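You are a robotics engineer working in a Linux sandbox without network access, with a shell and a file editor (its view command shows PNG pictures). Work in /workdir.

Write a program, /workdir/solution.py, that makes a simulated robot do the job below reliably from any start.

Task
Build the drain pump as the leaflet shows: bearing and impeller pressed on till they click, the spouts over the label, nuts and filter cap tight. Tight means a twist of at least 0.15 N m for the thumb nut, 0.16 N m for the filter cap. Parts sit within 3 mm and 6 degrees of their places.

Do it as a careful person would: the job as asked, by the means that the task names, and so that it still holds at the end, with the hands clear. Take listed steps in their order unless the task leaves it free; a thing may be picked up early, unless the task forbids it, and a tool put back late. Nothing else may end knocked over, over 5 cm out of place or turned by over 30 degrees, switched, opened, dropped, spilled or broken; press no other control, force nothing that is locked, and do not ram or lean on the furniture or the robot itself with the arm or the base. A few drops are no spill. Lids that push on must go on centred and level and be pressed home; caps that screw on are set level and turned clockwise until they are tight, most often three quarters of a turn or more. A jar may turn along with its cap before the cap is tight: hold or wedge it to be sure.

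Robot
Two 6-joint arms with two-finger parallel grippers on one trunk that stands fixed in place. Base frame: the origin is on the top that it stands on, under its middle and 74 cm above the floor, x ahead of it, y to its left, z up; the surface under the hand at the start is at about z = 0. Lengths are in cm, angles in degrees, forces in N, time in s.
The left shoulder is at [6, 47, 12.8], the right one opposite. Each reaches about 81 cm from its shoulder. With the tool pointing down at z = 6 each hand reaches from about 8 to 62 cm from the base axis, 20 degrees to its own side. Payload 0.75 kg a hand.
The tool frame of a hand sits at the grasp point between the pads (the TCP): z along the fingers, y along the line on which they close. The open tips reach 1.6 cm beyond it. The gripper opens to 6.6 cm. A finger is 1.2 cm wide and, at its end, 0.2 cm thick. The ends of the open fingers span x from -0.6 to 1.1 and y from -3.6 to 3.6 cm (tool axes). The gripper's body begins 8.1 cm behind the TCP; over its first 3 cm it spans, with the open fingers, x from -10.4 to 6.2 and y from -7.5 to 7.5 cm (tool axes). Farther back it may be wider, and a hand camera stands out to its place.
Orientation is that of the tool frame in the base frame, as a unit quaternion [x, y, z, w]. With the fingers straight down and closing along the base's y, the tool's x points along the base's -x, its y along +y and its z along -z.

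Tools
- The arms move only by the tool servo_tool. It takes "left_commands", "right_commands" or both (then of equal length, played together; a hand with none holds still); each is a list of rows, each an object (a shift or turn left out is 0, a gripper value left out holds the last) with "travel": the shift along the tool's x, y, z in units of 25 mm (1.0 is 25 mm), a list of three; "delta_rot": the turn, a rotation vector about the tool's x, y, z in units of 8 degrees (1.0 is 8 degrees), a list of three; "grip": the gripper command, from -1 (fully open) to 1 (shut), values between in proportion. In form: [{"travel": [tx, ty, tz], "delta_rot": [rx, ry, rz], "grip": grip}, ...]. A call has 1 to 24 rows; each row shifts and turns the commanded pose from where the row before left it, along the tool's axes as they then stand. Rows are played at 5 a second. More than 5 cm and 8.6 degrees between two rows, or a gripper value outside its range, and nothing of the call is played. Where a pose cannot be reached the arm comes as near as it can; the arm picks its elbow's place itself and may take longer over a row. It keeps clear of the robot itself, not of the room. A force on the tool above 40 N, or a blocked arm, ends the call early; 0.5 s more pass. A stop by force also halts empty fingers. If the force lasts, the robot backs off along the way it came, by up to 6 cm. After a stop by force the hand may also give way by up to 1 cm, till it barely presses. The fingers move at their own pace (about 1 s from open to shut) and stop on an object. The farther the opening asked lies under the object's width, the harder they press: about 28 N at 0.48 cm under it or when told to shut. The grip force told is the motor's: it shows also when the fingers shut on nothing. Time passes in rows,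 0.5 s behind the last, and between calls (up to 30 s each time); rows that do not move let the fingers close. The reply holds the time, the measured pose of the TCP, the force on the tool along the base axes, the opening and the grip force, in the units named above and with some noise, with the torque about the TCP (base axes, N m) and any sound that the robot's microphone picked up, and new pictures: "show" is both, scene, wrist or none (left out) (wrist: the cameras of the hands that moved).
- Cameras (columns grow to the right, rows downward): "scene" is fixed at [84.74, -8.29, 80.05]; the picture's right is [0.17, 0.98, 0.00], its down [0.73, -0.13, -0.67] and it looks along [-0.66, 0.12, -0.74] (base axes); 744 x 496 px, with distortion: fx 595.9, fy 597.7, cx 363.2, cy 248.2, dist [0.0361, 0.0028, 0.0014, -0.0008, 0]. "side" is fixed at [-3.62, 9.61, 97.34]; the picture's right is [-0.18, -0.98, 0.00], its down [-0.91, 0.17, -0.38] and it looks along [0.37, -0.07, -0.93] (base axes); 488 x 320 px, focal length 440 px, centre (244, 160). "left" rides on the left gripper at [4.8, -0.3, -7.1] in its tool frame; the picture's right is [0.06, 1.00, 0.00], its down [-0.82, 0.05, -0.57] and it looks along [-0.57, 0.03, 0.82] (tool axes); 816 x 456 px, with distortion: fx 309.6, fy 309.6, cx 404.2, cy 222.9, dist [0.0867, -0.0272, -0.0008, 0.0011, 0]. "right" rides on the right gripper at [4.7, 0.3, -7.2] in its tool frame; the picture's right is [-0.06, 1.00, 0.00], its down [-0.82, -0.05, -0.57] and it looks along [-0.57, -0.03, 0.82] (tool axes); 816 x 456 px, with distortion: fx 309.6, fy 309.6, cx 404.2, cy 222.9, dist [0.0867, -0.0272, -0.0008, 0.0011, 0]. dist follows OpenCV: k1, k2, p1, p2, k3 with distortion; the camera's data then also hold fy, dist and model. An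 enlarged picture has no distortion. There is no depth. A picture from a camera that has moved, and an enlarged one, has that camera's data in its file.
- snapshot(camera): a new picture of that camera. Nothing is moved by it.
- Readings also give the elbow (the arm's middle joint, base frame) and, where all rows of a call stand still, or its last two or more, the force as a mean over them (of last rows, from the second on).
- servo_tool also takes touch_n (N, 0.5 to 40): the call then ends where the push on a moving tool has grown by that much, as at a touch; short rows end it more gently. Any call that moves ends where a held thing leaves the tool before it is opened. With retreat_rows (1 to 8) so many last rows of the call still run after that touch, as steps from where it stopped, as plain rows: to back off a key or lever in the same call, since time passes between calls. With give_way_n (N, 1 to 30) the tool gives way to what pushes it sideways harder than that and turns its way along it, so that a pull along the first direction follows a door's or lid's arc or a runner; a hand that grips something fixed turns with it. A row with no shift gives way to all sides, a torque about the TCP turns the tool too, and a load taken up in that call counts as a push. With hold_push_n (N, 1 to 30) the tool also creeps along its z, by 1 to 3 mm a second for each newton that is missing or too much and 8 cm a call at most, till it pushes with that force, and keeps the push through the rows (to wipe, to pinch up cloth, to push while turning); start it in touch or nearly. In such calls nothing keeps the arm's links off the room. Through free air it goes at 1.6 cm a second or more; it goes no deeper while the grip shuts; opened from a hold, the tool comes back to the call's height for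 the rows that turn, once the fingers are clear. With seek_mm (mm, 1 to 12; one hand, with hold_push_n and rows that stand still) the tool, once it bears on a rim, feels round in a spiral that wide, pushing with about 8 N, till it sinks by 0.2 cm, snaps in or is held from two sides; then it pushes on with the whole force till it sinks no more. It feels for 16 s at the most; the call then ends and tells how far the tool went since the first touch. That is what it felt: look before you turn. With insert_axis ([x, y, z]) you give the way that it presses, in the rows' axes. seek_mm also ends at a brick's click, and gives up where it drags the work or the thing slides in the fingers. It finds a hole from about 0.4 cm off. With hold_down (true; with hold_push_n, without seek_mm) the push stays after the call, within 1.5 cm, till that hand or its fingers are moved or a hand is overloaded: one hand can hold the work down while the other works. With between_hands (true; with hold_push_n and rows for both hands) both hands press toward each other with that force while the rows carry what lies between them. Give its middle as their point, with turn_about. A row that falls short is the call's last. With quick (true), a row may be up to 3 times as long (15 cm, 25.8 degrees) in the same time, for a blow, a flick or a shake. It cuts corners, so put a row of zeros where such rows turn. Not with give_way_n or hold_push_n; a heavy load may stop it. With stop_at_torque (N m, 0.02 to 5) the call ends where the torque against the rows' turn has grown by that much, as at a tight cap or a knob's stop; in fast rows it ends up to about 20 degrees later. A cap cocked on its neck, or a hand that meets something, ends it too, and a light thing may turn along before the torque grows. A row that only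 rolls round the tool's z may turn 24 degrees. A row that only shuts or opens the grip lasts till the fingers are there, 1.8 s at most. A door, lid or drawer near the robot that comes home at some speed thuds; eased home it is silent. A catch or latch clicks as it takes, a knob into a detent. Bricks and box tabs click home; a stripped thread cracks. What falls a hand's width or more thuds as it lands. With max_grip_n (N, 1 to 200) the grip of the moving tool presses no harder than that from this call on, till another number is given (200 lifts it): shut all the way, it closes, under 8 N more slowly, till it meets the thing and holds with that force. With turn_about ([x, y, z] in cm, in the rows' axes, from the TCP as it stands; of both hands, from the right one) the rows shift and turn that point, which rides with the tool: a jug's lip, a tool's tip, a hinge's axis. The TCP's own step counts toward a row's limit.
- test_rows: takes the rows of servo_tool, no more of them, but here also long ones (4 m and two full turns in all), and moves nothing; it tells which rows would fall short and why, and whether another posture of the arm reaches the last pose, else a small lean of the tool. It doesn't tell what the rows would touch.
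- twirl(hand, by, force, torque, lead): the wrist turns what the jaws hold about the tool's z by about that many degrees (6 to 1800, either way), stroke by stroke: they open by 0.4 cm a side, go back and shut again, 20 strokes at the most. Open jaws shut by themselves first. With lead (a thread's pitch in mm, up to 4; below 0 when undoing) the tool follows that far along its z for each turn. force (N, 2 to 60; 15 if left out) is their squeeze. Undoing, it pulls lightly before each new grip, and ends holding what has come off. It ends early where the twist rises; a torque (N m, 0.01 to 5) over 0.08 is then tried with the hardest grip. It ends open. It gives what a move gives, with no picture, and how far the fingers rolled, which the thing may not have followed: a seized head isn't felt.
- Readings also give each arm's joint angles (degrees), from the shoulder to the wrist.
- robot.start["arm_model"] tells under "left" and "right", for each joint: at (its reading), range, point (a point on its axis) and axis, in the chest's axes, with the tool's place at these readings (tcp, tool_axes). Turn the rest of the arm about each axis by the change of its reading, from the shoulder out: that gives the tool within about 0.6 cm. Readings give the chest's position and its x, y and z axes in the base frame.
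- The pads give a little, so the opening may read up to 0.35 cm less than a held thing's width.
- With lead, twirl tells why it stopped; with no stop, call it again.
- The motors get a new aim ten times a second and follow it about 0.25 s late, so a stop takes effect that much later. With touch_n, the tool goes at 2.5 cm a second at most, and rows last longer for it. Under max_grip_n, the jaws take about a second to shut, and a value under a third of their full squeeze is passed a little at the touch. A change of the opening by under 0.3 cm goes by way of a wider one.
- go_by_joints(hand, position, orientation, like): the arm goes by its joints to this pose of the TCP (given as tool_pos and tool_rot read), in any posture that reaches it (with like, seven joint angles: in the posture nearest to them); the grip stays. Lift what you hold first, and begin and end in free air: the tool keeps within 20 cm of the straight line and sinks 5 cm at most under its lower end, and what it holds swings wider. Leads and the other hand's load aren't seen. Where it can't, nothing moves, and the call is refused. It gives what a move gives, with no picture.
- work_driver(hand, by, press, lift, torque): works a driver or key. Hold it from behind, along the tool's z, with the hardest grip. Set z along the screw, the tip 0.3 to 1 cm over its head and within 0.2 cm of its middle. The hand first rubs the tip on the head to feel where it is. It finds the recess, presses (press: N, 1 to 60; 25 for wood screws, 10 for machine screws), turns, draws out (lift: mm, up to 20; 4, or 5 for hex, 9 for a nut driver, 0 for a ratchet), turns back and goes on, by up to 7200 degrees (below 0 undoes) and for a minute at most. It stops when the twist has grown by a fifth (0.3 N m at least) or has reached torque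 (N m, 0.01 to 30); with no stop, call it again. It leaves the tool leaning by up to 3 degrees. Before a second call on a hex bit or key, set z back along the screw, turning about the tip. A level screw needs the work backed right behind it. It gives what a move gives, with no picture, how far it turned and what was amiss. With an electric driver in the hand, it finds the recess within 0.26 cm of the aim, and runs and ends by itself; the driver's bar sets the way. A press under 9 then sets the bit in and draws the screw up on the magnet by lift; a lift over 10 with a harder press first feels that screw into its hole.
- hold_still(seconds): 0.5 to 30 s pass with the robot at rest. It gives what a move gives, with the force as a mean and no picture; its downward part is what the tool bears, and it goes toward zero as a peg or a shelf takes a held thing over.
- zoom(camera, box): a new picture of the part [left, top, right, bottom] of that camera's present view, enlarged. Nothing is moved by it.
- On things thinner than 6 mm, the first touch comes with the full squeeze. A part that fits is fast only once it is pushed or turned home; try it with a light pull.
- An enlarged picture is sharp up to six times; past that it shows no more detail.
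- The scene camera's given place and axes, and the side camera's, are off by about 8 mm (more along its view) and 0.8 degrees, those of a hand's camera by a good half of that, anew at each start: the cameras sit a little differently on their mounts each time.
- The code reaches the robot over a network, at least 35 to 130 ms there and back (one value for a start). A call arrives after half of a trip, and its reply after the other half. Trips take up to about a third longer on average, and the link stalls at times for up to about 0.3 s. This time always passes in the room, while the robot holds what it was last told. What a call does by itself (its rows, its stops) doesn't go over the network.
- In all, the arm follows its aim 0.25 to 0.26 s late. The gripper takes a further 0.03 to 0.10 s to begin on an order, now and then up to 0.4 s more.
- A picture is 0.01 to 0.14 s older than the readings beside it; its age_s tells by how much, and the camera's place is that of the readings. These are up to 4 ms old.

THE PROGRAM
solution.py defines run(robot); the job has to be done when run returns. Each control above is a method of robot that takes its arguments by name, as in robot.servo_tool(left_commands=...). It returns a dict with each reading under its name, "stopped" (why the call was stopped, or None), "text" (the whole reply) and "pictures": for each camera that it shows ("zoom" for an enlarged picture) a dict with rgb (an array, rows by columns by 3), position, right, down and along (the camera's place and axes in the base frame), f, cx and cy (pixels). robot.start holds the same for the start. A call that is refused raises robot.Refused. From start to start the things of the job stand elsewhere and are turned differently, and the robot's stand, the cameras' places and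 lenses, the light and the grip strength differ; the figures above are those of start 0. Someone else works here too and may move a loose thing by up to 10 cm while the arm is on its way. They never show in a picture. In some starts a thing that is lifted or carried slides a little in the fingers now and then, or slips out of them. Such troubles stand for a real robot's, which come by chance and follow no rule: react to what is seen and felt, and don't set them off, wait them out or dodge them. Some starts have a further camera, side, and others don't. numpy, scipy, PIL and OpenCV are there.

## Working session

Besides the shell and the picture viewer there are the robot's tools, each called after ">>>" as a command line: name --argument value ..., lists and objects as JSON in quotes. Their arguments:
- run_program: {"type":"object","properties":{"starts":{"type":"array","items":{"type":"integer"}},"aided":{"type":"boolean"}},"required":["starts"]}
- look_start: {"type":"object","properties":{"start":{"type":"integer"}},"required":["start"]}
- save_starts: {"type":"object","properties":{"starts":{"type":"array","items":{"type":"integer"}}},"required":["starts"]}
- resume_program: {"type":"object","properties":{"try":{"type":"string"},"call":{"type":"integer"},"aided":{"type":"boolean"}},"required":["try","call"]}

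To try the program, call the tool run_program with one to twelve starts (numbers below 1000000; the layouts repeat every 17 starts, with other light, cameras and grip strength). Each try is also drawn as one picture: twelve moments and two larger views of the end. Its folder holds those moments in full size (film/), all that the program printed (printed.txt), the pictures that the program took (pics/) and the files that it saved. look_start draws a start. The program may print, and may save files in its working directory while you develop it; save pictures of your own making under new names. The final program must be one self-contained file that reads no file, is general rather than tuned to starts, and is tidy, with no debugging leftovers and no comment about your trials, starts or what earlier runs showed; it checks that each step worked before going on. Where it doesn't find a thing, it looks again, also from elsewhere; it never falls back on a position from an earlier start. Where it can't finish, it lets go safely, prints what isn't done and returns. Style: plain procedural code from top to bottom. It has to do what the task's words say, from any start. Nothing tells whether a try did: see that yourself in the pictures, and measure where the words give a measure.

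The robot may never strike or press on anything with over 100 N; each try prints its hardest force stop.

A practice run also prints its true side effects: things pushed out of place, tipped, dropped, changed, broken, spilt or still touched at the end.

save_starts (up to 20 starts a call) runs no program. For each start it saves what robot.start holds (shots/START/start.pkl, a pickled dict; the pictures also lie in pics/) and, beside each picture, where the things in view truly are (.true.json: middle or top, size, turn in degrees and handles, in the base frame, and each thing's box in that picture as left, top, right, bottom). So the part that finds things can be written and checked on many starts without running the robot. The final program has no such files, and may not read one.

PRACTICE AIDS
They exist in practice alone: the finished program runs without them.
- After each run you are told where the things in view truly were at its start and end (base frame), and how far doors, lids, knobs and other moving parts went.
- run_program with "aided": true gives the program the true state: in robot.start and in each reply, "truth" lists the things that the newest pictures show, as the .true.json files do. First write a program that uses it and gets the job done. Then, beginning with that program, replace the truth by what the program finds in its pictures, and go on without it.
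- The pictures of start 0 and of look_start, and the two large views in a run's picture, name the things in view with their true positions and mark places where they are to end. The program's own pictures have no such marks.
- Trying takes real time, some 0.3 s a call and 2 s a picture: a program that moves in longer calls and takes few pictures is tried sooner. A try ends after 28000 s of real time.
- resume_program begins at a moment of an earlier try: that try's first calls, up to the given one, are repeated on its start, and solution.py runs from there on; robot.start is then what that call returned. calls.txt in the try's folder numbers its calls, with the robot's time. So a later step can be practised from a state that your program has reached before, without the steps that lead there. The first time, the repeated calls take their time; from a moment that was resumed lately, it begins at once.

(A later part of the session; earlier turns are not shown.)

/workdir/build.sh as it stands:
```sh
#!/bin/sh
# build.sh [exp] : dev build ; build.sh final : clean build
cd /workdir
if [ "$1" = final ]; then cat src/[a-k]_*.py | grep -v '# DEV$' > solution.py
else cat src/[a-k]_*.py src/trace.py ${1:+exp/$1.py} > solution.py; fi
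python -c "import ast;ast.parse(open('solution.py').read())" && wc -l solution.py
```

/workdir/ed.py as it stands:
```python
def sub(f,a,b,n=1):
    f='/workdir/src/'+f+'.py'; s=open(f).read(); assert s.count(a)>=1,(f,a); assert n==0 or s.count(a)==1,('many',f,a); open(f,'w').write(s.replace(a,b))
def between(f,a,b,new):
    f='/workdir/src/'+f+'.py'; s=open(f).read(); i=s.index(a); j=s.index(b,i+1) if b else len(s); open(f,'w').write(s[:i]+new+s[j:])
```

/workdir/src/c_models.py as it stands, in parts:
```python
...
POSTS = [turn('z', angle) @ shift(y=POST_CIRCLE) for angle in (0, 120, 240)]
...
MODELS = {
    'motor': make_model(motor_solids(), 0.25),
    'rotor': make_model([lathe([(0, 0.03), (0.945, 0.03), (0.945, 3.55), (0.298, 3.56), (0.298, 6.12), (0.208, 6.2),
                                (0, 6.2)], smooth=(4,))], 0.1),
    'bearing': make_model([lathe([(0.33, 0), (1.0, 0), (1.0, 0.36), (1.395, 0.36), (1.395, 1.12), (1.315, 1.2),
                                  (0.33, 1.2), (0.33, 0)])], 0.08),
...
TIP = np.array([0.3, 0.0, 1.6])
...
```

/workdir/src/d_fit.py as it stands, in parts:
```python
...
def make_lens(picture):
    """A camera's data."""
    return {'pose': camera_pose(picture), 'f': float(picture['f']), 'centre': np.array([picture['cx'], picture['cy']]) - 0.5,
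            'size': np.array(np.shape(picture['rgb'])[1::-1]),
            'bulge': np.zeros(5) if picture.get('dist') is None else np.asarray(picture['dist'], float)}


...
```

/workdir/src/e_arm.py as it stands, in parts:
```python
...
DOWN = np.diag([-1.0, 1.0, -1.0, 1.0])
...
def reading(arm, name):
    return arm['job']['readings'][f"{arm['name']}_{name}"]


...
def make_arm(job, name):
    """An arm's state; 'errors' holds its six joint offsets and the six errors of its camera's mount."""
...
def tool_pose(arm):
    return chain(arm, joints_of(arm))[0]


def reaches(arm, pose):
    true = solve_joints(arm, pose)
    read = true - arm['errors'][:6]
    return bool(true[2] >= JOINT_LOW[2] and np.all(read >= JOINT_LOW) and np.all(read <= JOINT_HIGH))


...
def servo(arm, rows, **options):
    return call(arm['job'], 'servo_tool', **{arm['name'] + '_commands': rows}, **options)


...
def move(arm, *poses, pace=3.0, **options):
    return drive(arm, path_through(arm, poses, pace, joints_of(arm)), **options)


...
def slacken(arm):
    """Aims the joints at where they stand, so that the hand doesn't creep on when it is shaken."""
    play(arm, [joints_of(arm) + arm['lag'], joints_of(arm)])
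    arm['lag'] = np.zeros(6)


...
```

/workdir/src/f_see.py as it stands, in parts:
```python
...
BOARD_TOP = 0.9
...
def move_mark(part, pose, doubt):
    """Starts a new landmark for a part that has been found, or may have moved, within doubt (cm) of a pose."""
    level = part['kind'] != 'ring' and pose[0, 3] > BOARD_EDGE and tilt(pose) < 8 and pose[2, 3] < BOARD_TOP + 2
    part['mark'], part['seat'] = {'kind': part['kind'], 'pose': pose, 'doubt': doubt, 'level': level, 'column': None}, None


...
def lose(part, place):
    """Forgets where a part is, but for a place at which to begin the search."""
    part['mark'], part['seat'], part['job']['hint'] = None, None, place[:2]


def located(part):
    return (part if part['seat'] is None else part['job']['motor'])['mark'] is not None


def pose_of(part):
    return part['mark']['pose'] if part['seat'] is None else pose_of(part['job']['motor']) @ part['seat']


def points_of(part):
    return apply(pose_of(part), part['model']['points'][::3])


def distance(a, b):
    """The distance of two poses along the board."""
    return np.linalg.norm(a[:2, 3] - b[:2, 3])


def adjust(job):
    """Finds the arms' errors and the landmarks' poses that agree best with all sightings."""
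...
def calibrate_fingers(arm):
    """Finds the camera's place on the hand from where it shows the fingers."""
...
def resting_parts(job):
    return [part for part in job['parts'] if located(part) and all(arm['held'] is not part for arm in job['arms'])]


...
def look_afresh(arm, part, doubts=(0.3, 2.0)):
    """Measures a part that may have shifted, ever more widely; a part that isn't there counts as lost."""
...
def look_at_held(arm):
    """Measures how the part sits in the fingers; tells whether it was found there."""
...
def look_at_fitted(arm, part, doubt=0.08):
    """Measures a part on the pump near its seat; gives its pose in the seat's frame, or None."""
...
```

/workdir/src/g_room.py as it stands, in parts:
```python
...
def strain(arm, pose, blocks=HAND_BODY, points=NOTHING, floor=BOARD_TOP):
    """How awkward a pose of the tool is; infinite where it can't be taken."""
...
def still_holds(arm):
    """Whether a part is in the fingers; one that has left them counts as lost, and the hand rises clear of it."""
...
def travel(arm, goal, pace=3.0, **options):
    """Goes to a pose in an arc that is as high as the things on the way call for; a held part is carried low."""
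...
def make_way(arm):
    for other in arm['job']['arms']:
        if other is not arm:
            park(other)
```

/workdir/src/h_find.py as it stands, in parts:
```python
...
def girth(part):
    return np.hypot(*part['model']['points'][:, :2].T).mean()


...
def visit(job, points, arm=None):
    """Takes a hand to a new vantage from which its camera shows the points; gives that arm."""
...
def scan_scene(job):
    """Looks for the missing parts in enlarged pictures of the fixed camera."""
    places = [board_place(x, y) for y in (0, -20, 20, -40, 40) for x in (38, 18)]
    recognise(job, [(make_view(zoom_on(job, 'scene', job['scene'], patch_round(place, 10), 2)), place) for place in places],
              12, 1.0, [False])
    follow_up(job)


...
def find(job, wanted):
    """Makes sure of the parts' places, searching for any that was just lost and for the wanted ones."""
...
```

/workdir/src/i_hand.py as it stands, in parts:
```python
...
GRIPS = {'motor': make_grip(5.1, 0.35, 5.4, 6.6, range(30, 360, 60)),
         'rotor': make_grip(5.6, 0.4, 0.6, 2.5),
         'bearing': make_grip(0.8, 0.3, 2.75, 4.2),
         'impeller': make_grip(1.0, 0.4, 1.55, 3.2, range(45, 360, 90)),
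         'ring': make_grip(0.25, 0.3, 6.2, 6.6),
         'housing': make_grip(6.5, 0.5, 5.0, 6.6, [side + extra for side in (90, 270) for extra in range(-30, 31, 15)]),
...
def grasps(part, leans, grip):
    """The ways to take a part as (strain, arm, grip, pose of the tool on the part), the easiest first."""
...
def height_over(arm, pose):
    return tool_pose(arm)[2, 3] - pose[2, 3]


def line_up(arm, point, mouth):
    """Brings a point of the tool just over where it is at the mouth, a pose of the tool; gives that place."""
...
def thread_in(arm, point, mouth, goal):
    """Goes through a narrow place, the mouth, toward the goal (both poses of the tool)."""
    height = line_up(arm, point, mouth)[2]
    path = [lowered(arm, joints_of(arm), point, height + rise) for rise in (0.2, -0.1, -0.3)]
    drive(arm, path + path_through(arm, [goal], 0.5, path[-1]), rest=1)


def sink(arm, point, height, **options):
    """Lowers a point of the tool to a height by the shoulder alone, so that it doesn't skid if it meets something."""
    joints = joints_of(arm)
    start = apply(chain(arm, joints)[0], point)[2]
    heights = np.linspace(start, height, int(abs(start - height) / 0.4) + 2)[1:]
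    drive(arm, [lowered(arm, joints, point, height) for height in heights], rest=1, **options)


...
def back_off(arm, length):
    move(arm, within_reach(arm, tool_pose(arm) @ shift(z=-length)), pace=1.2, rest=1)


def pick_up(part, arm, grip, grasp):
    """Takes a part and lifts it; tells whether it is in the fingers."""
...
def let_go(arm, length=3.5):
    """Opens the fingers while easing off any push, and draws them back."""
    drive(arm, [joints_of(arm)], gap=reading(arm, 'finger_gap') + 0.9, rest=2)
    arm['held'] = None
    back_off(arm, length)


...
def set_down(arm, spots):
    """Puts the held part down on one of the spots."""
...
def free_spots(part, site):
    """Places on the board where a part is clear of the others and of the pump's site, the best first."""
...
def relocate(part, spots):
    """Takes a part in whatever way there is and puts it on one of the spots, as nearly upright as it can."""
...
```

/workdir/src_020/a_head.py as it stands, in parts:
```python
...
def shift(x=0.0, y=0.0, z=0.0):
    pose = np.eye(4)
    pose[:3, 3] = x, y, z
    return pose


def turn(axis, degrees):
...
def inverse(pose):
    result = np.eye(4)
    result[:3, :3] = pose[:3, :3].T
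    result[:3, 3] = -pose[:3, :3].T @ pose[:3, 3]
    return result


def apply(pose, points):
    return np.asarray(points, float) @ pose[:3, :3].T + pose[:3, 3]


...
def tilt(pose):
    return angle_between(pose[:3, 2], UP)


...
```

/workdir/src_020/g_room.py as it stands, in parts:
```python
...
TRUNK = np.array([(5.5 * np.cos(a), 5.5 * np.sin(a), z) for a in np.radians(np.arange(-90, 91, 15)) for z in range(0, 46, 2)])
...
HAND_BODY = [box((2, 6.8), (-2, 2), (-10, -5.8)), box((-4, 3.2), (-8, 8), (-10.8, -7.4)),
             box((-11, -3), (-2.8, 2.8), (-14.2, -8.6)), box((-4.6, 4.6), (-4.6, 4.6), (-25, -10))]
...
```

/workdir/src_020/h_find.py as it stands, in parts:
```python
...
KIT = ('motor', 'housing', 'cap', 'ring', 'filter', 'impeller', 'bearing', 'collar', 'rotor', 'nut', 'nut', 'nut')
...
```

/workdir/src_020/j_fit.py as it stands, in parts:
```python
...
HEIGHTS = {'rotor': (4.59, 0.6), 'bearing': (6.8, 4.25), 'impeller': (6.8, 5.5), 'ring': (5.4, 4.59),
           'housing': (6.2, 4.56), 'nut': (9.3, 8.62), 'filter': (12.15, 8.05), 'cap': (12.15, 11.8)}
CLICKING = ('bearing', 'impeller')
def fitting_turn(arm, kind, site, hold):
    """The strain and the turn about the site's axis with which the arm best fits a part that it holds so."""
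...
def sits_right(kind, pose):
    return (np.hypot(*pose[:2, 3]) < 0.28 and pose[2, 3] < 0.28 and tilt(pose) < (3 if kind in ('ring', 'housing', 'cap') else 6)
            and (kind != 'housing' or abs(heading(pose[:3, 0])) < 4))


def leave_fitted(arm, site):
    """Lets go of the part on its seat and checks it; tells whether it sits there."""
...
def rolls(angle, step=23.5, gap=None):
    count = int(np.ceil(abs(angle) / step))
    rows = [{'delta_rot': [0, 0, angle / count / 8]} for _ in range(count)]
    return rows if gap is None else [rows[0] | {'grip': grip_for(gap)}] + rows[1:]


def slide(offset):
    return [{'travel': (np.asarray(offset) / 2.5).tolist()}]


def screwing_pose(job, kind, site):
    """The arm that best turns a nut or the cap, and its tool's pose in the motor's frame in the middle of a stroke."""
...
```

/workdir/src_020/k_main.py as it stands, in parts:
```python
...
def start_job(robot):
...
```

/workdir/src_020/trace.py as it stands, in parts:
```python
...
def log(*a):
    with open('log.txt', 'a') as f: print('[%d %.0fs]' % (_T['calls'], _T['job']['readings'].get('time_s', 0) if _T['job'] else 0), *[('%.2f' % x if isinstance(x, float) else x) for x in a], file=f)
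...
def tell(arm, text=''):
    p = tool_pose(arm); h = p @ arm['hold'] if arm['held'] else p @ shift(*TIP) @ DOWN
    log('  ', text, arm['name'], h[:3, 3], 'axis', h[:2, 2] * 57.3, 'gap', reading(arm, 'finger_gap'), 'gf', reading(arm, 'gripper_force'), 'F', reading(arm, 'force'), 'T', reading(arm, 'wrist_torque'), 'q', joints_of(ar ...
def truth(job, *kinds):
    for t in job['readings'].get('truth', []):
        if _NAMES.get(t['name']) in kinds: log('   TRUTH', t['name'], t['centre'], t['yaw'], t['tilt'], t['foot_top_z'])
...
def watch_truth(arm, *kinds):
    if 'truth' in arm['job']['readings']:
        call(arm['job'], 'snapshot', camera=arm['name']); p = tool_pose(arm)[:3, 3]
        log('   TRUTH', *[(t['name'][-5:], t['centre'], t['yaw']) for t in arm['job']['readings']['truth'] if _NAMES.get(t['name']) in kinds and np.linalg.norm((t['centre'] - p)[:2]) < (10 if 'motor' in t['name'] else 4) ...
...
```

```bash
cd /workdir && cat > /tmp/e3.py <<'EOF'
exec(open('/workdir/ed.py').read())
between('j_fit', "def press_home", "def sits_right", '''def clicked(job):
    return job['heard'].count('snap') > job['heard'].count('pop')


def press_home(arm, point, seat, clicks):
    """Pushes down toward a pose of the tool, ever harder while the click that is due isn't heard."""
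    if height_over(arm, seat) > 0.3:
        move(arm, shift(z=-height_over(arm, seat)) @ tool_pose(arm), pace=0.6, rest=1)
    for beyond in (0.5, 0.6, 0.6) if clicks else (0.45,):
        if clicked(arm['job']) or reading(arm, 'force')[2] > 24 or height_over(arm, seat) < -0.35:
            break
        sink(arm, point, apply(tool_pose(arm), point)[2] - np.clip(height_over(arm, seat), 0, 0.4) - beyond)
        tell(arm, 'pressed %.2f' % height_over(arm, seat))  # DEV


def insert(arm, site):
    """Lowers the held part onto its site and presses it home; tells whether it went in."""
    job, kind = arm['job'], arm['held']['kind']
    motor, (entry, seat), misses = job['motor'], HEIGHTS[kind], 0
    for _ in range(11):
        find(job, [motor])
        cost, spin = fitting_turn(arm, kind, site, arm['hold'])
        if cost == np.inf or not arm['held']:
            return False
        make_way(arm)
        travel(arm, pose_of(motor) @ site @ shift(z=entry + 2) @ turn('z', spin) @ inverse(arm['hold']))
        if not arm['held']:
            return False
        before, hold = pose_of(motor), arm['hold']
        look_at_held(arm)
        if not look_afresh(arm, motor) or distance(pose_of(motor), before) > 1 or tilt(inverse(hold) @ arm['hold']) > 12:
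            continue
        aside = apply(turn('z', 137.5 * misses), (0.075 * np.sqrt(max(misses - 1, 0)), 0, 0))
        mouth = shift(*aside) @ pose_of(motor) @ site @ shift(z=entry) @ turn('z', spin) @ inverse(arm['hold'])
        point = arm['hold'][:3, 3]
        height = line_up(arm, point, mouth)[2]
        for depth in (-0.1, min(entry - seat + 0.1, 0.75)):
            sink(arm, point, height - depth)
            tell(arm, '%s %.2f' % ('neared' if depth < 0 else 'entered', height_over(arm, mouth)))  # DEV
        truth(job, kind, 'motor')  # DEV
        if kind not in ('cap', 'bearing') and height_over(arm, mouth) > -0.4 and still_holds(arm):
            servo(arm, [{}] * 3, seek_mm=4, hold_push_n=5)
            arm['lag'] = np.zeros(6)
            tell(arm, 'sought %.2f' % height_over(arm, mouth))  # DEV
        if not still_holds(arm):
            return False
        if kind == 'cap' or height_over(arm, mouth) < -0.4:
            press_home(arm, point, shift(z=seat - entry) @ mouth, kind in CLICKING)
            return True
        misses += 1
        move(arm, shift(z=1.5) @ tool_pose(arm), pace=1, rest=1)
    return False


def tamp(arm, part):
    """Presses a part on the shaft home with the fingertips."""
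    top = pose_of(part) @ shift(z=part['model']['points'][:, 2].max())
    goal = shift(*top[:3, 3] - apply(tool_pose(arm), TIP)) @ tool_pose(arm)
    travel(arm, shift(z=3) @ goal, gap=GRIPS[part['kind']]['width'] - 1.3)
    thread_in(arm, TIP, shift(z=0.6) @ goal, goal)
    press_home(arm, TIP, goal, True)
    back_off(arm, 3.5)


def misfit(arm, part):
    """How a part sits on the pump, as its pose in its seat's frame; None if it can't be seen there."""
    job = arm['job']
    for attempt in range(2):
        if attempt:
            find(job, [job['motor']])
            visit(job, points_of(part), arm)
        if look_afresh(arm, job['motor']) and (pose := look_at_fitted(arm, part)) is not None:
            return pose
    return None


''')
EOF
grep -n "tamp\|pressed\|snap\|pop" runs/020_start6/log.txt | head -20 | cut -c1-230; grep -n "pressed\|snap\|pop" runs/020_start3/log.txt | head -12 | cut -c1-230;  grep -n "pressed\|snap\|pop" runs/020_start0/log.txt | head -12 | cut -c1-230
```

```text
181:[211 260s]    pressed 0.18 left [23.04 -0.11  1.68] axis [-0.28  0.01] gap 0.49 gf 32.50 F [2.8, -2.9, 9.3] T [0.23, 0.12, -0.09] q [70.3 33.  69.5 -0.2 78.1 -4.7]
201:[233 297s]    pressed 0.06 left [23.07 -0.09  5.2 ] axis [-1.17  2.47] gap 2.67 gf 32.50 F [0.5, -0.5, 12.4] T [0.32, -0.02, 0.02] q [69.9 31.3 74.8  0.  71.7 25.4]
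202:[234 298s]    pressed 0.06 left [23.07 -0.09  5.2 ] axis [-1.17  2.47] gap 2.67 gf 32.70 F [0.2, -0.9, 13.1] T [0.37, 0.01, 0.07] q [69.9 31.3 74.8  0.  71.7 25.4]
203:[235 299s]    pressed 0.06 left [23.07 -0.1   5.2 ] axis [-1.27  2.52] gap 2.67 gf 32.90 F [-2.0, 1.6, 12.6] T [0.36, 0.03, 0.09] q [70.  31.2 74.8 -0.  71.6 25.5]
207:[242 307s]    ! servo_tool None ['heard: snap']
208:[243 309s]    pressed 0.00 left [22.94 -0.31  6.35] axis [-1.    2.37] gap 1.51 gf 0.60 F [0.5, -4.6, 12.4] T [0.35, 0.06, 0.1] q [70.2 30.9 73.6 -0.1 72.8 25.8]
242:[290 362s]    ! servo_tool stopped in row 3 (left hand): it sank and bears again, or is held from two sides; the commanded pose is now the measured one ['the left tool went since the first touch: [-0.26, 0.52, -1.29]', 'heard:
244:[291 363s]    pressed 0.04 left [22.85  0.15  6.42] axis [-1.13  2.22] gap 1.51 gf 33.00 F [0.1, -0.2, 11.6] T [0.44, 0.09, 0.03] q [70.2 29.5 75.   0.2 72.7 -5.4]
263:[307 385s]    pressed 0.00 left [22.8  0.2  5.5] axis [ 0.04 -0.  ] gap 5.97 gf 31.90 F [1.8, -1.7, 15.7] T [0.38, 0.21, 0.04] q [70.3 32.7 72.3 -0.  75.3 -5. ]
281:[326 413s]    pressed 0.01 right [23.08  0.38  5.47] axis [-0.52 -0.53] gap 4.91 gf 32.70 F [3.1, 7.1, 9.6] T [-0.2, 0.22, -0.05] q [70.2 30.3 64.8 -0.3 84.  25.2]
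305:[346 443s]    pressed 0.02 right [18.96 -3.66  9.55] axis [-0.3  -1.32] gap 2.08 gf 32.90 F [-0.5, 3.0, 12.6] T [-0.29, -0.03, -0.12] q [73.1 19.4 84.9  0.5 74.2 13.4]
317:[358 454s]    ! snapshot None ['taken']
325:[365 461s]    ! snapshot None ['taken']
329:[368 468s]    ! snapshot None ['taken']
333:[371 476s]    ! snapshot None ['taken']
337:[374 483s]    ! snapshot None ['taken']
341:[377 491s]    ! snapshot None ['taken']
345:[380 498s]    ! snapshot None ['taken']
349:[383 506s]    ! snapshot None ['taken']
353:[386 513s]    ! snapshot None ['taken']
84:[100 110s]    pressed 0.09 right [22.98  0.06  1.59] axis [-0.25 -0.28] gap 0.49 gf 26.90 F [2.2, 4.1, 10.2] T [-0.32, -0.01, 0.01] q [70.2 32.2 70.8 -0.1 76.9 -4.5]
102:[118 136s]    pressed 0.20 left [22.91 -0.04  5.36] axis [-0.14  0.02] gap 2.68 gf 27.20 F [0.1, 0.3, 13.2] T [0.22, 0.09, -0.02] q [ 70.7  31.9  73.3  -0.7  73.5 -34.3]
103:[119 138s]    ! servo_tool None ['heard: snap']
104:[119 138s]    pressed 0.07 left [22.9  -0.07  5.23] axis [-0.12  0.18] gap 2.68 gf 27.30 F [1.4, -2.3, 13.9] T [0.54, 0.32, -0.09] q [ 70.7  31.9  73.6  -0.6  73.1 -34.4]
105:[120 139s]    ! servo_tool None ['heard: pop']
109:[131 151s]    ! servo_tool None ['heard: snap']
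110:[131 151s]    pressed -0.01 left [22.97 -0.24  6.34] axis [-0.94  1.56] gap 1.53 gf 1.30 F [1.5, -2.9, 12.6] T [0.37, 0.08, 0.0] q [ 70.6  31.4  72.9  -0.4  73.9 -34.9]
128:[146 172s]    ! servo_tool stopped in row 3 (left hand): it sank and bears again, or is held from two sides; the commanded pose is now the measured one ['the left tool went since the first touch: [-0.03, 0.09, -1.14]', 'heard:
130:[147 173s]    pressed -0.02 left [23.05 -0.19  6.38] axis [-0.12  1.32] gap 1.54 gf 27.20 F [-0.5, 2.2, 10.7] T [0.24, 0.01, -0.03] q [69.7 31.1 72.5  1.1 74.6 -5.8]
151:[166 214s]    pressed 0.06 left [22.77  0.03  5.53] axis [-0.84  2.88] gap 6.06 gf 27.00 F [3.3, -8.3, 15.9] T [0.28, 0.3, 0.03] q [ 70.6  30.3  76.1   0.3  70.3 -34.2]
169:[184 245s]    pressed -0.02 right [22.85  0.19  5.45] axis [-0.39 -0.57] gap 4.88 gf 26.60 F [3.2, 8.2, 9.8] T [-0.38, -0.05, -0.08] q [70.3 29.9 65.5 -0.2 84.  25.3]
191:[203 270s]    pressed 0.04 right [21.28 -5.31  9.55] axis [-0.22 -0.47] gap 2.02 gf 27.10 F [-2.0, -5.6, 9.7] T [-0.01, 0.01, 0.06] q [70.  19.  85.6 -0.1 74.9 -4.3]
84:[95 119s]    pressed 0.06 left [23.2  -0.3   1.55] axis [-0.2   0.22] gap 0.46 gf 27.50 F [2.1, -4.0, 12.1] T [0.28, 0.14, -0.07] q [ 70.1  33.2  69.2  -0.   77.9 -19.4]
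104:[115 155s]    pressed 0.96 left [23.62 -0.79  6.1 ] axis [-1.82  2.99] gap 2.55 gf 28.20 F [1.0, 0.2, 15.8] T [0.24, 0.06, 0.02] q [69.8 31.4 72.6 -0.3 72.7 24.9]
105:[116 156s]    pressed 0.73 left [23.66 -0.85  5.87] axis [-2.23  3.78] gap 2.39 gf 28.50 F [0.3, 1.6, 16.4] T [0.27, 0.22, -0.1] q [69.8 31.  73.8 -0.4 71.  25. ]
106:[117 158s]    pressed 0.68 left [23.66 -0.87  5.82] axis [-2.26  4.03] gap 2.39 gf 28.00 F [-0.7, 2.9, 19.1] T [0.31, 0.02, -0.11] q [69.8 30.9 74.1 -0.3 70.6 25.1]
110:[126 168s]    ! servo_tool None ['heard: snap']
111:[126 168s]    pressed 0.06 left [23.18 -0.37  6.41] axis [-1.85  3.93] gap 1.52 gf 1.10 F [0.9, -1.3, 14.0] T [0.43, 0.16, 0.11] q [70.1 29.9 75.4 -0.4 70.4 25. ]
129:[141 188s]    ! servo_tool None ['heard: snap']
130:[141 188s]    pressed -0.06 left [23.15 -0.34  6.34] axis [-0.05  0.67] gap 1.52 gf 28.10 F [0.5, -4.4, 11.9] T [0.42, 0.12, 0.03] q [69.9 31.8 71.2  0.3 75.7 -4.9]
149:[159 213s]    pressed -0.04 left [23.12 -0.25  5.45] axis [0.   0.27] gap 6.00 gf 26.10 F [1.2, -2.8, 13.5] T [0.37, 0.17, 0.01] q [70.1 33.2 71.4  0.1 75.1 -4.6]
167:[178 246s]    pressed -0.04 right [23.31  0.    5.42] axis [-0.05 -0.44] gap 4.86 gf 27.50 F [1.7, 3.5, 9.7] T [-0.42, 0.08, 0.02] q [69.6 30.1 65.3 -0.3 84.2 54.9]
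189:[195 269s]    pressed -0.03 right [19.35 -3.99  9.48] axis [-0.03 -0.26] gap 2.01 gf 28.20 F [1.4, 2.0, 14.4] T [-0.26, 0.11, -0.01] q [72.7 20.5 83.2 -0.2 75.9 12.7]
201:[207 280s]    ! snapshot None ['taken']
```

```bash
cd /workdir && cat >> /tmp/e3.py <<'EOF'
between('j_fit', "def leave_fitted", "def rolls", '''def leave_fitted(arm, part, site):
    """Lets go of a part on its seat, if it hasn't left the fingers there already; tells whether it sits right."""
    job, kind = arm['job'], part['kind']
    part['seat'], part['checked'] = site @ shift(z=HEIGHTS[kind][1]), True
    felt_home = bool(arm['held']) and (inverse(pose_of(part)) @ tool_pose(arm) @ arm['hold'])[2, 3] < 0.35
    if arm['held']:
        let_go(arm)
    pose = misfit(arm, part)
    for _ in range(2):
        on_shaft = felt_home if pose is None else np.hypot(*pose[:2, 3]) < 0.35 and tilt(pose) < 15
        if kind in CLICKING and on_shaft and not clicked(job):
            tamp(arm, part)
            pose = misfit(arm, part)
    log('MISFIT', kind, 'felt', felt_home, 'seen', None if pose is None else (pose[:3, 3], round(tilt(pose), 1))); truth(job, kind, 'motor')  # DEV
    if pose is None and not (clicked(job) if kind in CLICKING else felt_home):
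        lose(part, tool_pose(arm)[:3, 3] if not located(part) else pose_of(part)[:3, 3])
    elif pose is not None and not sits_right(kind, pose):
        move_mark(part, pose_of(part) @ pose, 0.3)
    return part['seat'] is not None


def stands(part):
    """Whether a loose part stands level on the board; the tilt of a small one is measured less well."""
    return tilt(pose_of(part)) < min(10, 15 / girth(part)) and pose_of(part)[2, 3] < BOARD_TOP + 2


def plan_fit(job, kind, sites):
    """The easiest way to take a part of this kind straight to one of the sites, as (part, arm, grip, grasp, site)."""
    options = []
    for part in resting_parts(job):
        if part['kind'] == kind and part['seat'] is None and stands(part):
            options += [(cost + fitting_turn(arm, kind, site, inverse(grasp))[0], part, arm, grip, grasp, site)
                        for cost, arm, grip, grasp in grasps(part, [0], GRIPS[kind])[:12 if kind == 'housing' else 3]
                        for site in sites]
    best = min(options, key=lambda option: option[0], default=[np.inf])
    return best[1:] if best[0] < np.inf else None


def fit_part(job, kind, sites):
    """Puts a part of this kind on one of the sites of the pump; gives the part and the site."""
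    motor = job['motor']
    for _ in range(14):
        part = max((part for part in job['parts'] if part['kind'] == kind and part['seat'] is None), key=located)
        find(job, [motor, part])
        plan = plan_fit(job, kind, sites)
        if plan is None:
            relocate(part, free_spots(part, pose_of(motor)))
            continue
        part, arm, grip, grasp, site = plan
        log('FIT', kind, arm['name'])  # DEV
        if not pick_up(part, arm, grip, grasp):
            continue
        job['heard'], place = [], pose_of(motor) @ site
        if not insert(arm, site) and still_holds(arm):
            set_down(arm, free_spots(part, place))
        elif (arm['held'] or distance(tool_pose(arm), place) < 2) and leave_fitted(arm, part, site):
            return part, site
    raise RuntimeError(f"the {kind} won't go on")


# ---------------------------------------------------------------- screwing the nuts and the cap down

# The fingertips' height over the motor's foot, a stroke's angle, the opening between strokes, the thread's pitch,
# and the part's height and twist (N m) when it is tight.
THREADS = {'nut': {'tips': 9.0, 'stroke': 90, 'opening': 2.8, 'pitch': 0.1, 'tight': 8.02, 'twist': 0.15},
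           'cap': {'tips': 12.6, 'stroke': 200, 'opening': 6.6, 'pitch': 0.3, 'tight': 10.9, 'twist': 0.16}}
SNUG_TWIST = 0.11


''')
sub('j_fit', "strain(arm, pose, HAND_BODY, TRUNK)", "strain(arm, pose)")
between('j_fit', "def pressed_stroke", None, '''def is_tight(thread, twists):
    """Whether the twists felt have passed the one asked for by more than their noise explains."""
    return np.maximum(np.subtract(twists, thread['twist'] + 0.03), 0).sum() > 0.1


def pressed_stroke(arm, thread, lead_in, press, idle, twists):
    """Turns on in short steps while pressing the pump down, and adds their twists to the list; tells whether the grip held."""
    rows, turned, twist = lead_in + [{'grip': 1}, {}] + slide((0, 0, press)), 0, 0.0
    while turned < (64 if twist < SNUG_TWIST else 84):
        angle = 16 if twist < SNUG_TWIST else 6
        if servo(arm, rows + rolls(angle, 8))['stopped'] or reading(arm, 'finger_gap') < thread['opening'] - 1.3:
            return False
        rows, turned, twist = [], turned + angle, reading(arm, 'wrist_torque')[2] - idle
        twists.append(twist)
        tell(arm, 'step %.2f' % twist)  # DEV
        if is_tight(thread, twists):
            return True
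    servo(arm, slide((0, 0, -press)) + [{}] + rolls(-turned, gap=thread['opening']))
    return True


def quick_stroke(thread, press):
    """The rows that turn a loose part on by one stroke and take the open fingers back."""
    forth = rolls(thread['stroke'], gap=0)
    return forth[:2] + slide((0, 0, press)) + forth[2:] + slide((0, 0, -press)) + rolls(-thread['stroke'], gap=thread['opening'])


def screw_down(arm, part, middle, rise):
    """Turns a nut or the cap that is rise too high clockwise, in strokes about a pose of the tool; tells whether it came tight."""
    thread, motor = THREADS[part['kind']], arm['job']['motor']
    travel(arm, shift(z=2.5) @ middle, gap=thread['opening'] + 1)
    thread_in(arm, TIP, shift(z=1.3 if part['kind'] == 'nut' else 2.1) @ middle, middle)
    tell(arm, 'straddle %s' % apply(middle, TIP))  # DEV
    if height_over(arm, middle) > 0.9:
        return False
    slacken(arm)
    servo(arm, slide((0, 0, height_over(arm, middle))) + rolls(-thread['stroke'] / 2, gap=thread['opening']))
    loose, idle, twists, pressed, snug = 360 * rise / thread['pitch'], [], [], 0, 0
    while pressed < 12 and not is_tight(thread, twists):
        idle.append(-reading(arm, 'wrist_torque')[2])
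        if pressed:
            move_mark(motor, shift(*(apply(tool_pose(arm), TIP / 2) - pose_of(part)[:3, 3])[:2]) @ pose_of(motor), 0.3)
        seen, height = look_at_fitted(arm, part, 0.3), height_over(arm, middle)
        if seen is None:
            return False
        offset = np.r_[(inverse(tool_pose(arm)) @ pose_of(part) @ seen)[:2, 3] - TIP[:2] / 2, 0]
        tell(arm, 'offset %s %.2f' % (offset, height)); watch_truth(arm, part['kind'], 'motor')  # DEV
        if max(*np.abs(offset), abs(height)) > 0.9:
            return False
        stroke = quick_stroke(thread, 0.55 - np.clip(height, -0.5, 0.3))
        strokes = int(min(loose // thread['stroke'], 23 // len(stroke))) if pressed and not snug else 0
        if strokes > 0:
            loose -= strokes * thread['stroke']
            if servo(arm, slide(0.6 * offset) + stroke * strokes, stop_at_torque=0.05)['stopped']:
                return False
        else:
            press = min(1.0 + 0.15 * snug, 1.6) - np.clip(height, -0.5, 0.3)
            if not pressed_stroke(arm, thread, slide(0.6 * offset), press, np.median(idle), twists):
                return False
            loose, pressed, snug = loose - 64, pressed + 1, (snug + 1) * (twists[-1] > SNUG_TWIST)
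    return is_tight(thread, twists)


def fasten(job, part, site):
    """Screws a nut or the cap that rests on its thread down until it is tight and seen to be home."""
    kind = part['kind']
    part['seat'], rise = site @ shift(z=THREADS[kind]['tight']), HEIGHTS[kind][1] - THREADS[kind]['tight']
    for _ in range(7):
        find(job, [job['motor']])
        arm, middle = screwing_pose(job, kind, site)
        make_way(arm)
        tight = screw_down(arm, part, pose_of(job['motor']) @ middle, rise)
        let_go(arm, 4)
        pose = misfit(arm, part)
        log('FASTENED', kind, tight, None if pose is None else (pose[:3, 3], round(tilt(pose), 1))); watch_truth(arm, kind, 'motor')  # DEV
        if tight and (pose is None or sits_right(kind, pose)):
            return
        rise = 0.0 if pose is None else pose[2, 3] - 0.06
    raise RuntimeError(f"the {kind} won't come tight")


''')
between('k_main', "def start_job", "def in_the_way", '''def start_job(robot):
    job = {'robot': robot, 'readings': dict(robot.start), 'heard': [], 'scene': make_lens(robot.start['pictures']['scene']),
           'marks': [], 'sightings': [], 'leads': {}, 'hint': np.array([13.0, 0.0]), 'tried': [], 'rack': NOTHING}
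    job['parts'] = [{'job': job, 'kind': kind, 'model': MODELS[kind], 'mark': None, 'seat': None, 'checked': False} for kind in KIT]
    job['motor'], job['arms'] = job['parts'][0], [make_arm(job, name) for name in ('left', 'right')]
    adjust(job)
    return job


def survey(job):
    """Finds the parts, and calibrates the arms on their own fingers and on the parts."""
    for arm in job['arms']:
        move(arm, shift(36, np.copysign(40, arm['shoulder'][1]), 19) @ turn('y', 20) @ DOWN, pace=4.5, rest=1)
        calibrate_fingers(arm)
    scan_scene(job)
    find(job, [])
    for part in resting_parts(job):
        if part['kind'] == 'ring':
            job['rack'] = apply(pose_of(part), 1.4 * part['model']['points'])


def workable(job, pose, spare):
    """Whether both arms reach over the motor and its posts at a pose, with so much room to spare."""
    places = [(pose, 20.0)] + [(pose @ post, 14.0) for post in POSTS]
    return tilt(pose) < 2 and all(place[0, 3] > 18 + spare / 2 and reaches(arm, shift(*place[:2, 3], height + spare) @ DOWN)
                                  for arm in job['arms'] for place, height in places)


''')
sub('k_main', '''        if not find(job, [motor]):
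            raise RuntimeError('the motor is nowhere to be seen')
''', '''        find(job, [motor])
''')
sub('k_main', "strain(arm, site @ grasp, HAND_BODY, TRUNK)", "strain(arm, site @ grasp)")
EOF
python /tmp/e3.py && ./build.sh && (timeout 550 python mock.py 0 1 2 3 4 5 6 7 8 > /tmp/m1.txt 2>&1 & timeout 550 python mock.py 9 10 11 12 13 14 15 16 > /tmp/m2.txt 2>&1; wait; cat /tmp/m1.txt /tmp/m2.txt)
```

```text
1846 solution.py
0 calls 468 t 644 cpu 14 visits 6 reloc ['cap', 'motor'] hits {}
1 calls 467 t 645 cpu 13 visits 8 reloc ['nut', 'motor'] hits {('motor', None): (6, 125, -0.1)}
2 calls 452 t 624 cpu 12 visits 8 reloc ['motor'] hits {('motor', None): (6, 110, -0.1)}
3 calls 471 t 644 cpu 20 visits 8 reloc ['filter', 'motor'] hits {('motor', None): (6, 129, -0.1)}
4 calls 466 t 651 cpu 16 visits 7 reloc ['nut', 'motor'] hits {('motor', None): (6, 124, -0.1)}
5 calls 498 t 680 cpu 23 visits 10 reloc ['housing', 'motor', 'bearing'] hits {}
6 calls 544 t 747 cpu 26 visits 15 reloc ['housing', 'motor', 'impeller', 'filter'] hits {}
7 calls 451 t 626 cpu 15 visits 7 reloc ['motor'] hits {('motor', None): (6, 108, -0.1)}
8 calls 524 t 701 cpu 23 visits 16 reloc ['motor', 'impeller', 'nut'] hits {('motor', None): (6, 150, -0.1)}
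9 calls 491 t 676 cpu 18 visits 9 reloc ['nut', 'motor', 'impeller'] hits {('motor', None): (6, 131, -0.1)}
10 calls 466 t 645 cpu 13 visits 6 reloc ['motor', 'nut'] hits {}
11 calls 485 t 662 cpu 20 visits 10 reloc ['bearing', 'motor'] hits {('motor', None): (6, 142, -0.1)}
12 calls 500 t 679 cpu 23 visits 9 reloc ['housing', 'nut', 'motor', 'bearing'] hits {}
13 calls 520 t 713 cpu 20 visits 11 reloc ['nut', 'motor', 'nut', 'filter'] hits {('motor', None): (6, 142, -0.1)}
14 calls 533 t 715 cpu 21 visits 15 reloc ['cap', 'motor', 'housing', 'filter'] hits {('motor', None): (6, 158, -0.1)}
15 calls 470 t 643 cpu 23 visits 7 reloc ['impeller', 'motor'] hits {('motor', None): (6, 126, -0.1)}
16 calls 480 t 671 cpu 25 visits 7 reloc ['motor', 'rotor'] hits {('motor', None): (6, 134, -0.1)}
```

```bash
cd /workdir && awk '{n=substr($1,2)+0; if(n>=112&&n<=128)print}' /tmp/mock/1/log.txt | cut -c1-200; grep -c . /tmp/mock/8/log.txt; grep "VISIT\|LOSE\|RELOC\|CHECK" /tmp/mock/8/log.txt | head -30 | cut -c1-150
```

```text
[112 111s]  look bearing 311
[114 113s]    down [24.3 11.4  1.4] left [24.3 11.4  1.4] axis [-0.  0.] gap 4.20 gf 0 F [0, 0, 0] T [0, 0, np.float64(0.1)] q [ 63.   18.5 104.6   0.   56.9 -27. ]
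[115 115s]    shut left [24.3 11.4  1.4] axis [-0.  0.] gap 2.65 gf 0 F [0, 0, 0] T [0, 0, np.float64(0.1)] q [ 63.   18.5 104.6   0.   56.9 -27. ]
[118 120s]  look bearing 277
[119 120s]  look motor 500
[120 121s]    trimmed [24.5  0.   7.7] left [24.5  0.   8.3] axis [ 0. -0.] gap 2.65 gf 0 F [0, 0, 0] T [0, 0, np.float64(-0.1)] q [ 68.6  32.5  66.2  -0.   81.3 -21.4]
[121 122s]    neared 0.10 left [24.48  0.04  7.8 ] axis [ 0.21 -0.53] gap 2.65 gf 0 F [0, 0, 0] T [0, 0, np.float64(-0.1)] q [ 68.6  33.1  66.2  -0.   81.3 -21.4]
[122 124s]    entered -0.76 left [24.45  0.13  6.95] axis [ 0.56 -1.43] gap 2.65 gf 0 F [0, 0, 0] T [0, 0, np.float64(-0.1)] q [ 68.6  34.   66.2  -0.   81.3 -21.4]
[124 127s]    ! servo_tool None ['heard: snap']
[124 127s]    pressed -0.50 left [24.42  0.2   4.66] axis [ 0.77 -1.96] gap 2.65 gf 0 F [0, 0, 0] T [0, 0, np.float64(0.1)] q [ 68.6  35.4  68.3  -0.   78.4 -21.4]
[127 130s]  look motor 611
[128 130s]  look bearing 294
[128 130s] MISFIT bearing felt True seen (array([-0.2 , -0.08,  0.  ]), np.float64(2.1))
[128 130s] CHECKPOINT impeller
[128 130s] FIT impeller left
441
[21 15s] VISIT right [21.79 -9.61  4.14] [ 19.7  -21.43  18.24]
[28 19s] VISIT right [ 31.94 -38.18   4.5 ] [ 19.94 -38.18  18.35]
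[35 23s] VISIT right [ 40.3  -13.78   2.8 ] [ 31.11 -21.49  17.84]
[42 28s] VISIT left [32.11 11.1   1.95] [26.11 21.49 17.58]
[53 32s] VISIT left [13.   0.   1.6] [15.08 11.82 17.48]
[60 40s] VISIT right [23.  -5.   1.9] [ 19.5  -11.06  17.57]
[72 44s] VISIT right [ 13.  -15.    1.6] [ 11.78 -21.89  17.48]
[76 50s] VISIT left [13.  15.   1.6] [10.92 26.82 17.48]
[80 57s] VISIT right [ 23.  -15.    1.9] [ 20.92 -26.82  17.57]
[84 64s] VISIT left [23.  15.   1.9] [20.92 26.82 17.57]
[88 71s] VISIT right [33.  -5.   1.9] [ 30.92 -16.82  17.57]
[92 74s] VISIT right [ 13.  -25.    1.6] [ 11.78 -31.89  17.48]
[94 76s] VISIT right [ 14.78 -32.6    1.06] [ 11.28 -38.66  17.32]
[97 76s] CHECKPOINT motor
[97 76s] RELOCATE motor right 0.52 lean 0.00 tool tilt 0.00 to 0
[110 94s] VISIT right [23.03 -1.42  4.14] [19.53 -7.48 18.24]
[115 95s] CHECKPOINT rotor
[135 123s] CHECKPOINT bearing
[153 145s] CHECKPOINT impeller
[153 145s] RELOCATE impeller left 0.73 lean 10.00 tool tilt 10.00 to 0
[166 164s] VISIT left [22.5  20.    1.59] [19.   26.06 17.48]
[188 187s] CHECKPOINT ring
[207 210s] CHECKPOINT housing
[226 237s] CHECKPOINT nut
[298 348s] CHECKPOINT nut
[370 462s] CHECKPOINT nut
[370 462s] RELOCATE nut right 0.99 lean 10.00 tool tilt 9.00 to 0
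[383 484s] VISIT right [ 22.5  -32.5    1.76] [ 17.14 -37.    17.53]
[457 597s] CHECKPOINT filter
[476 623s] CHECKPOINT cap
```

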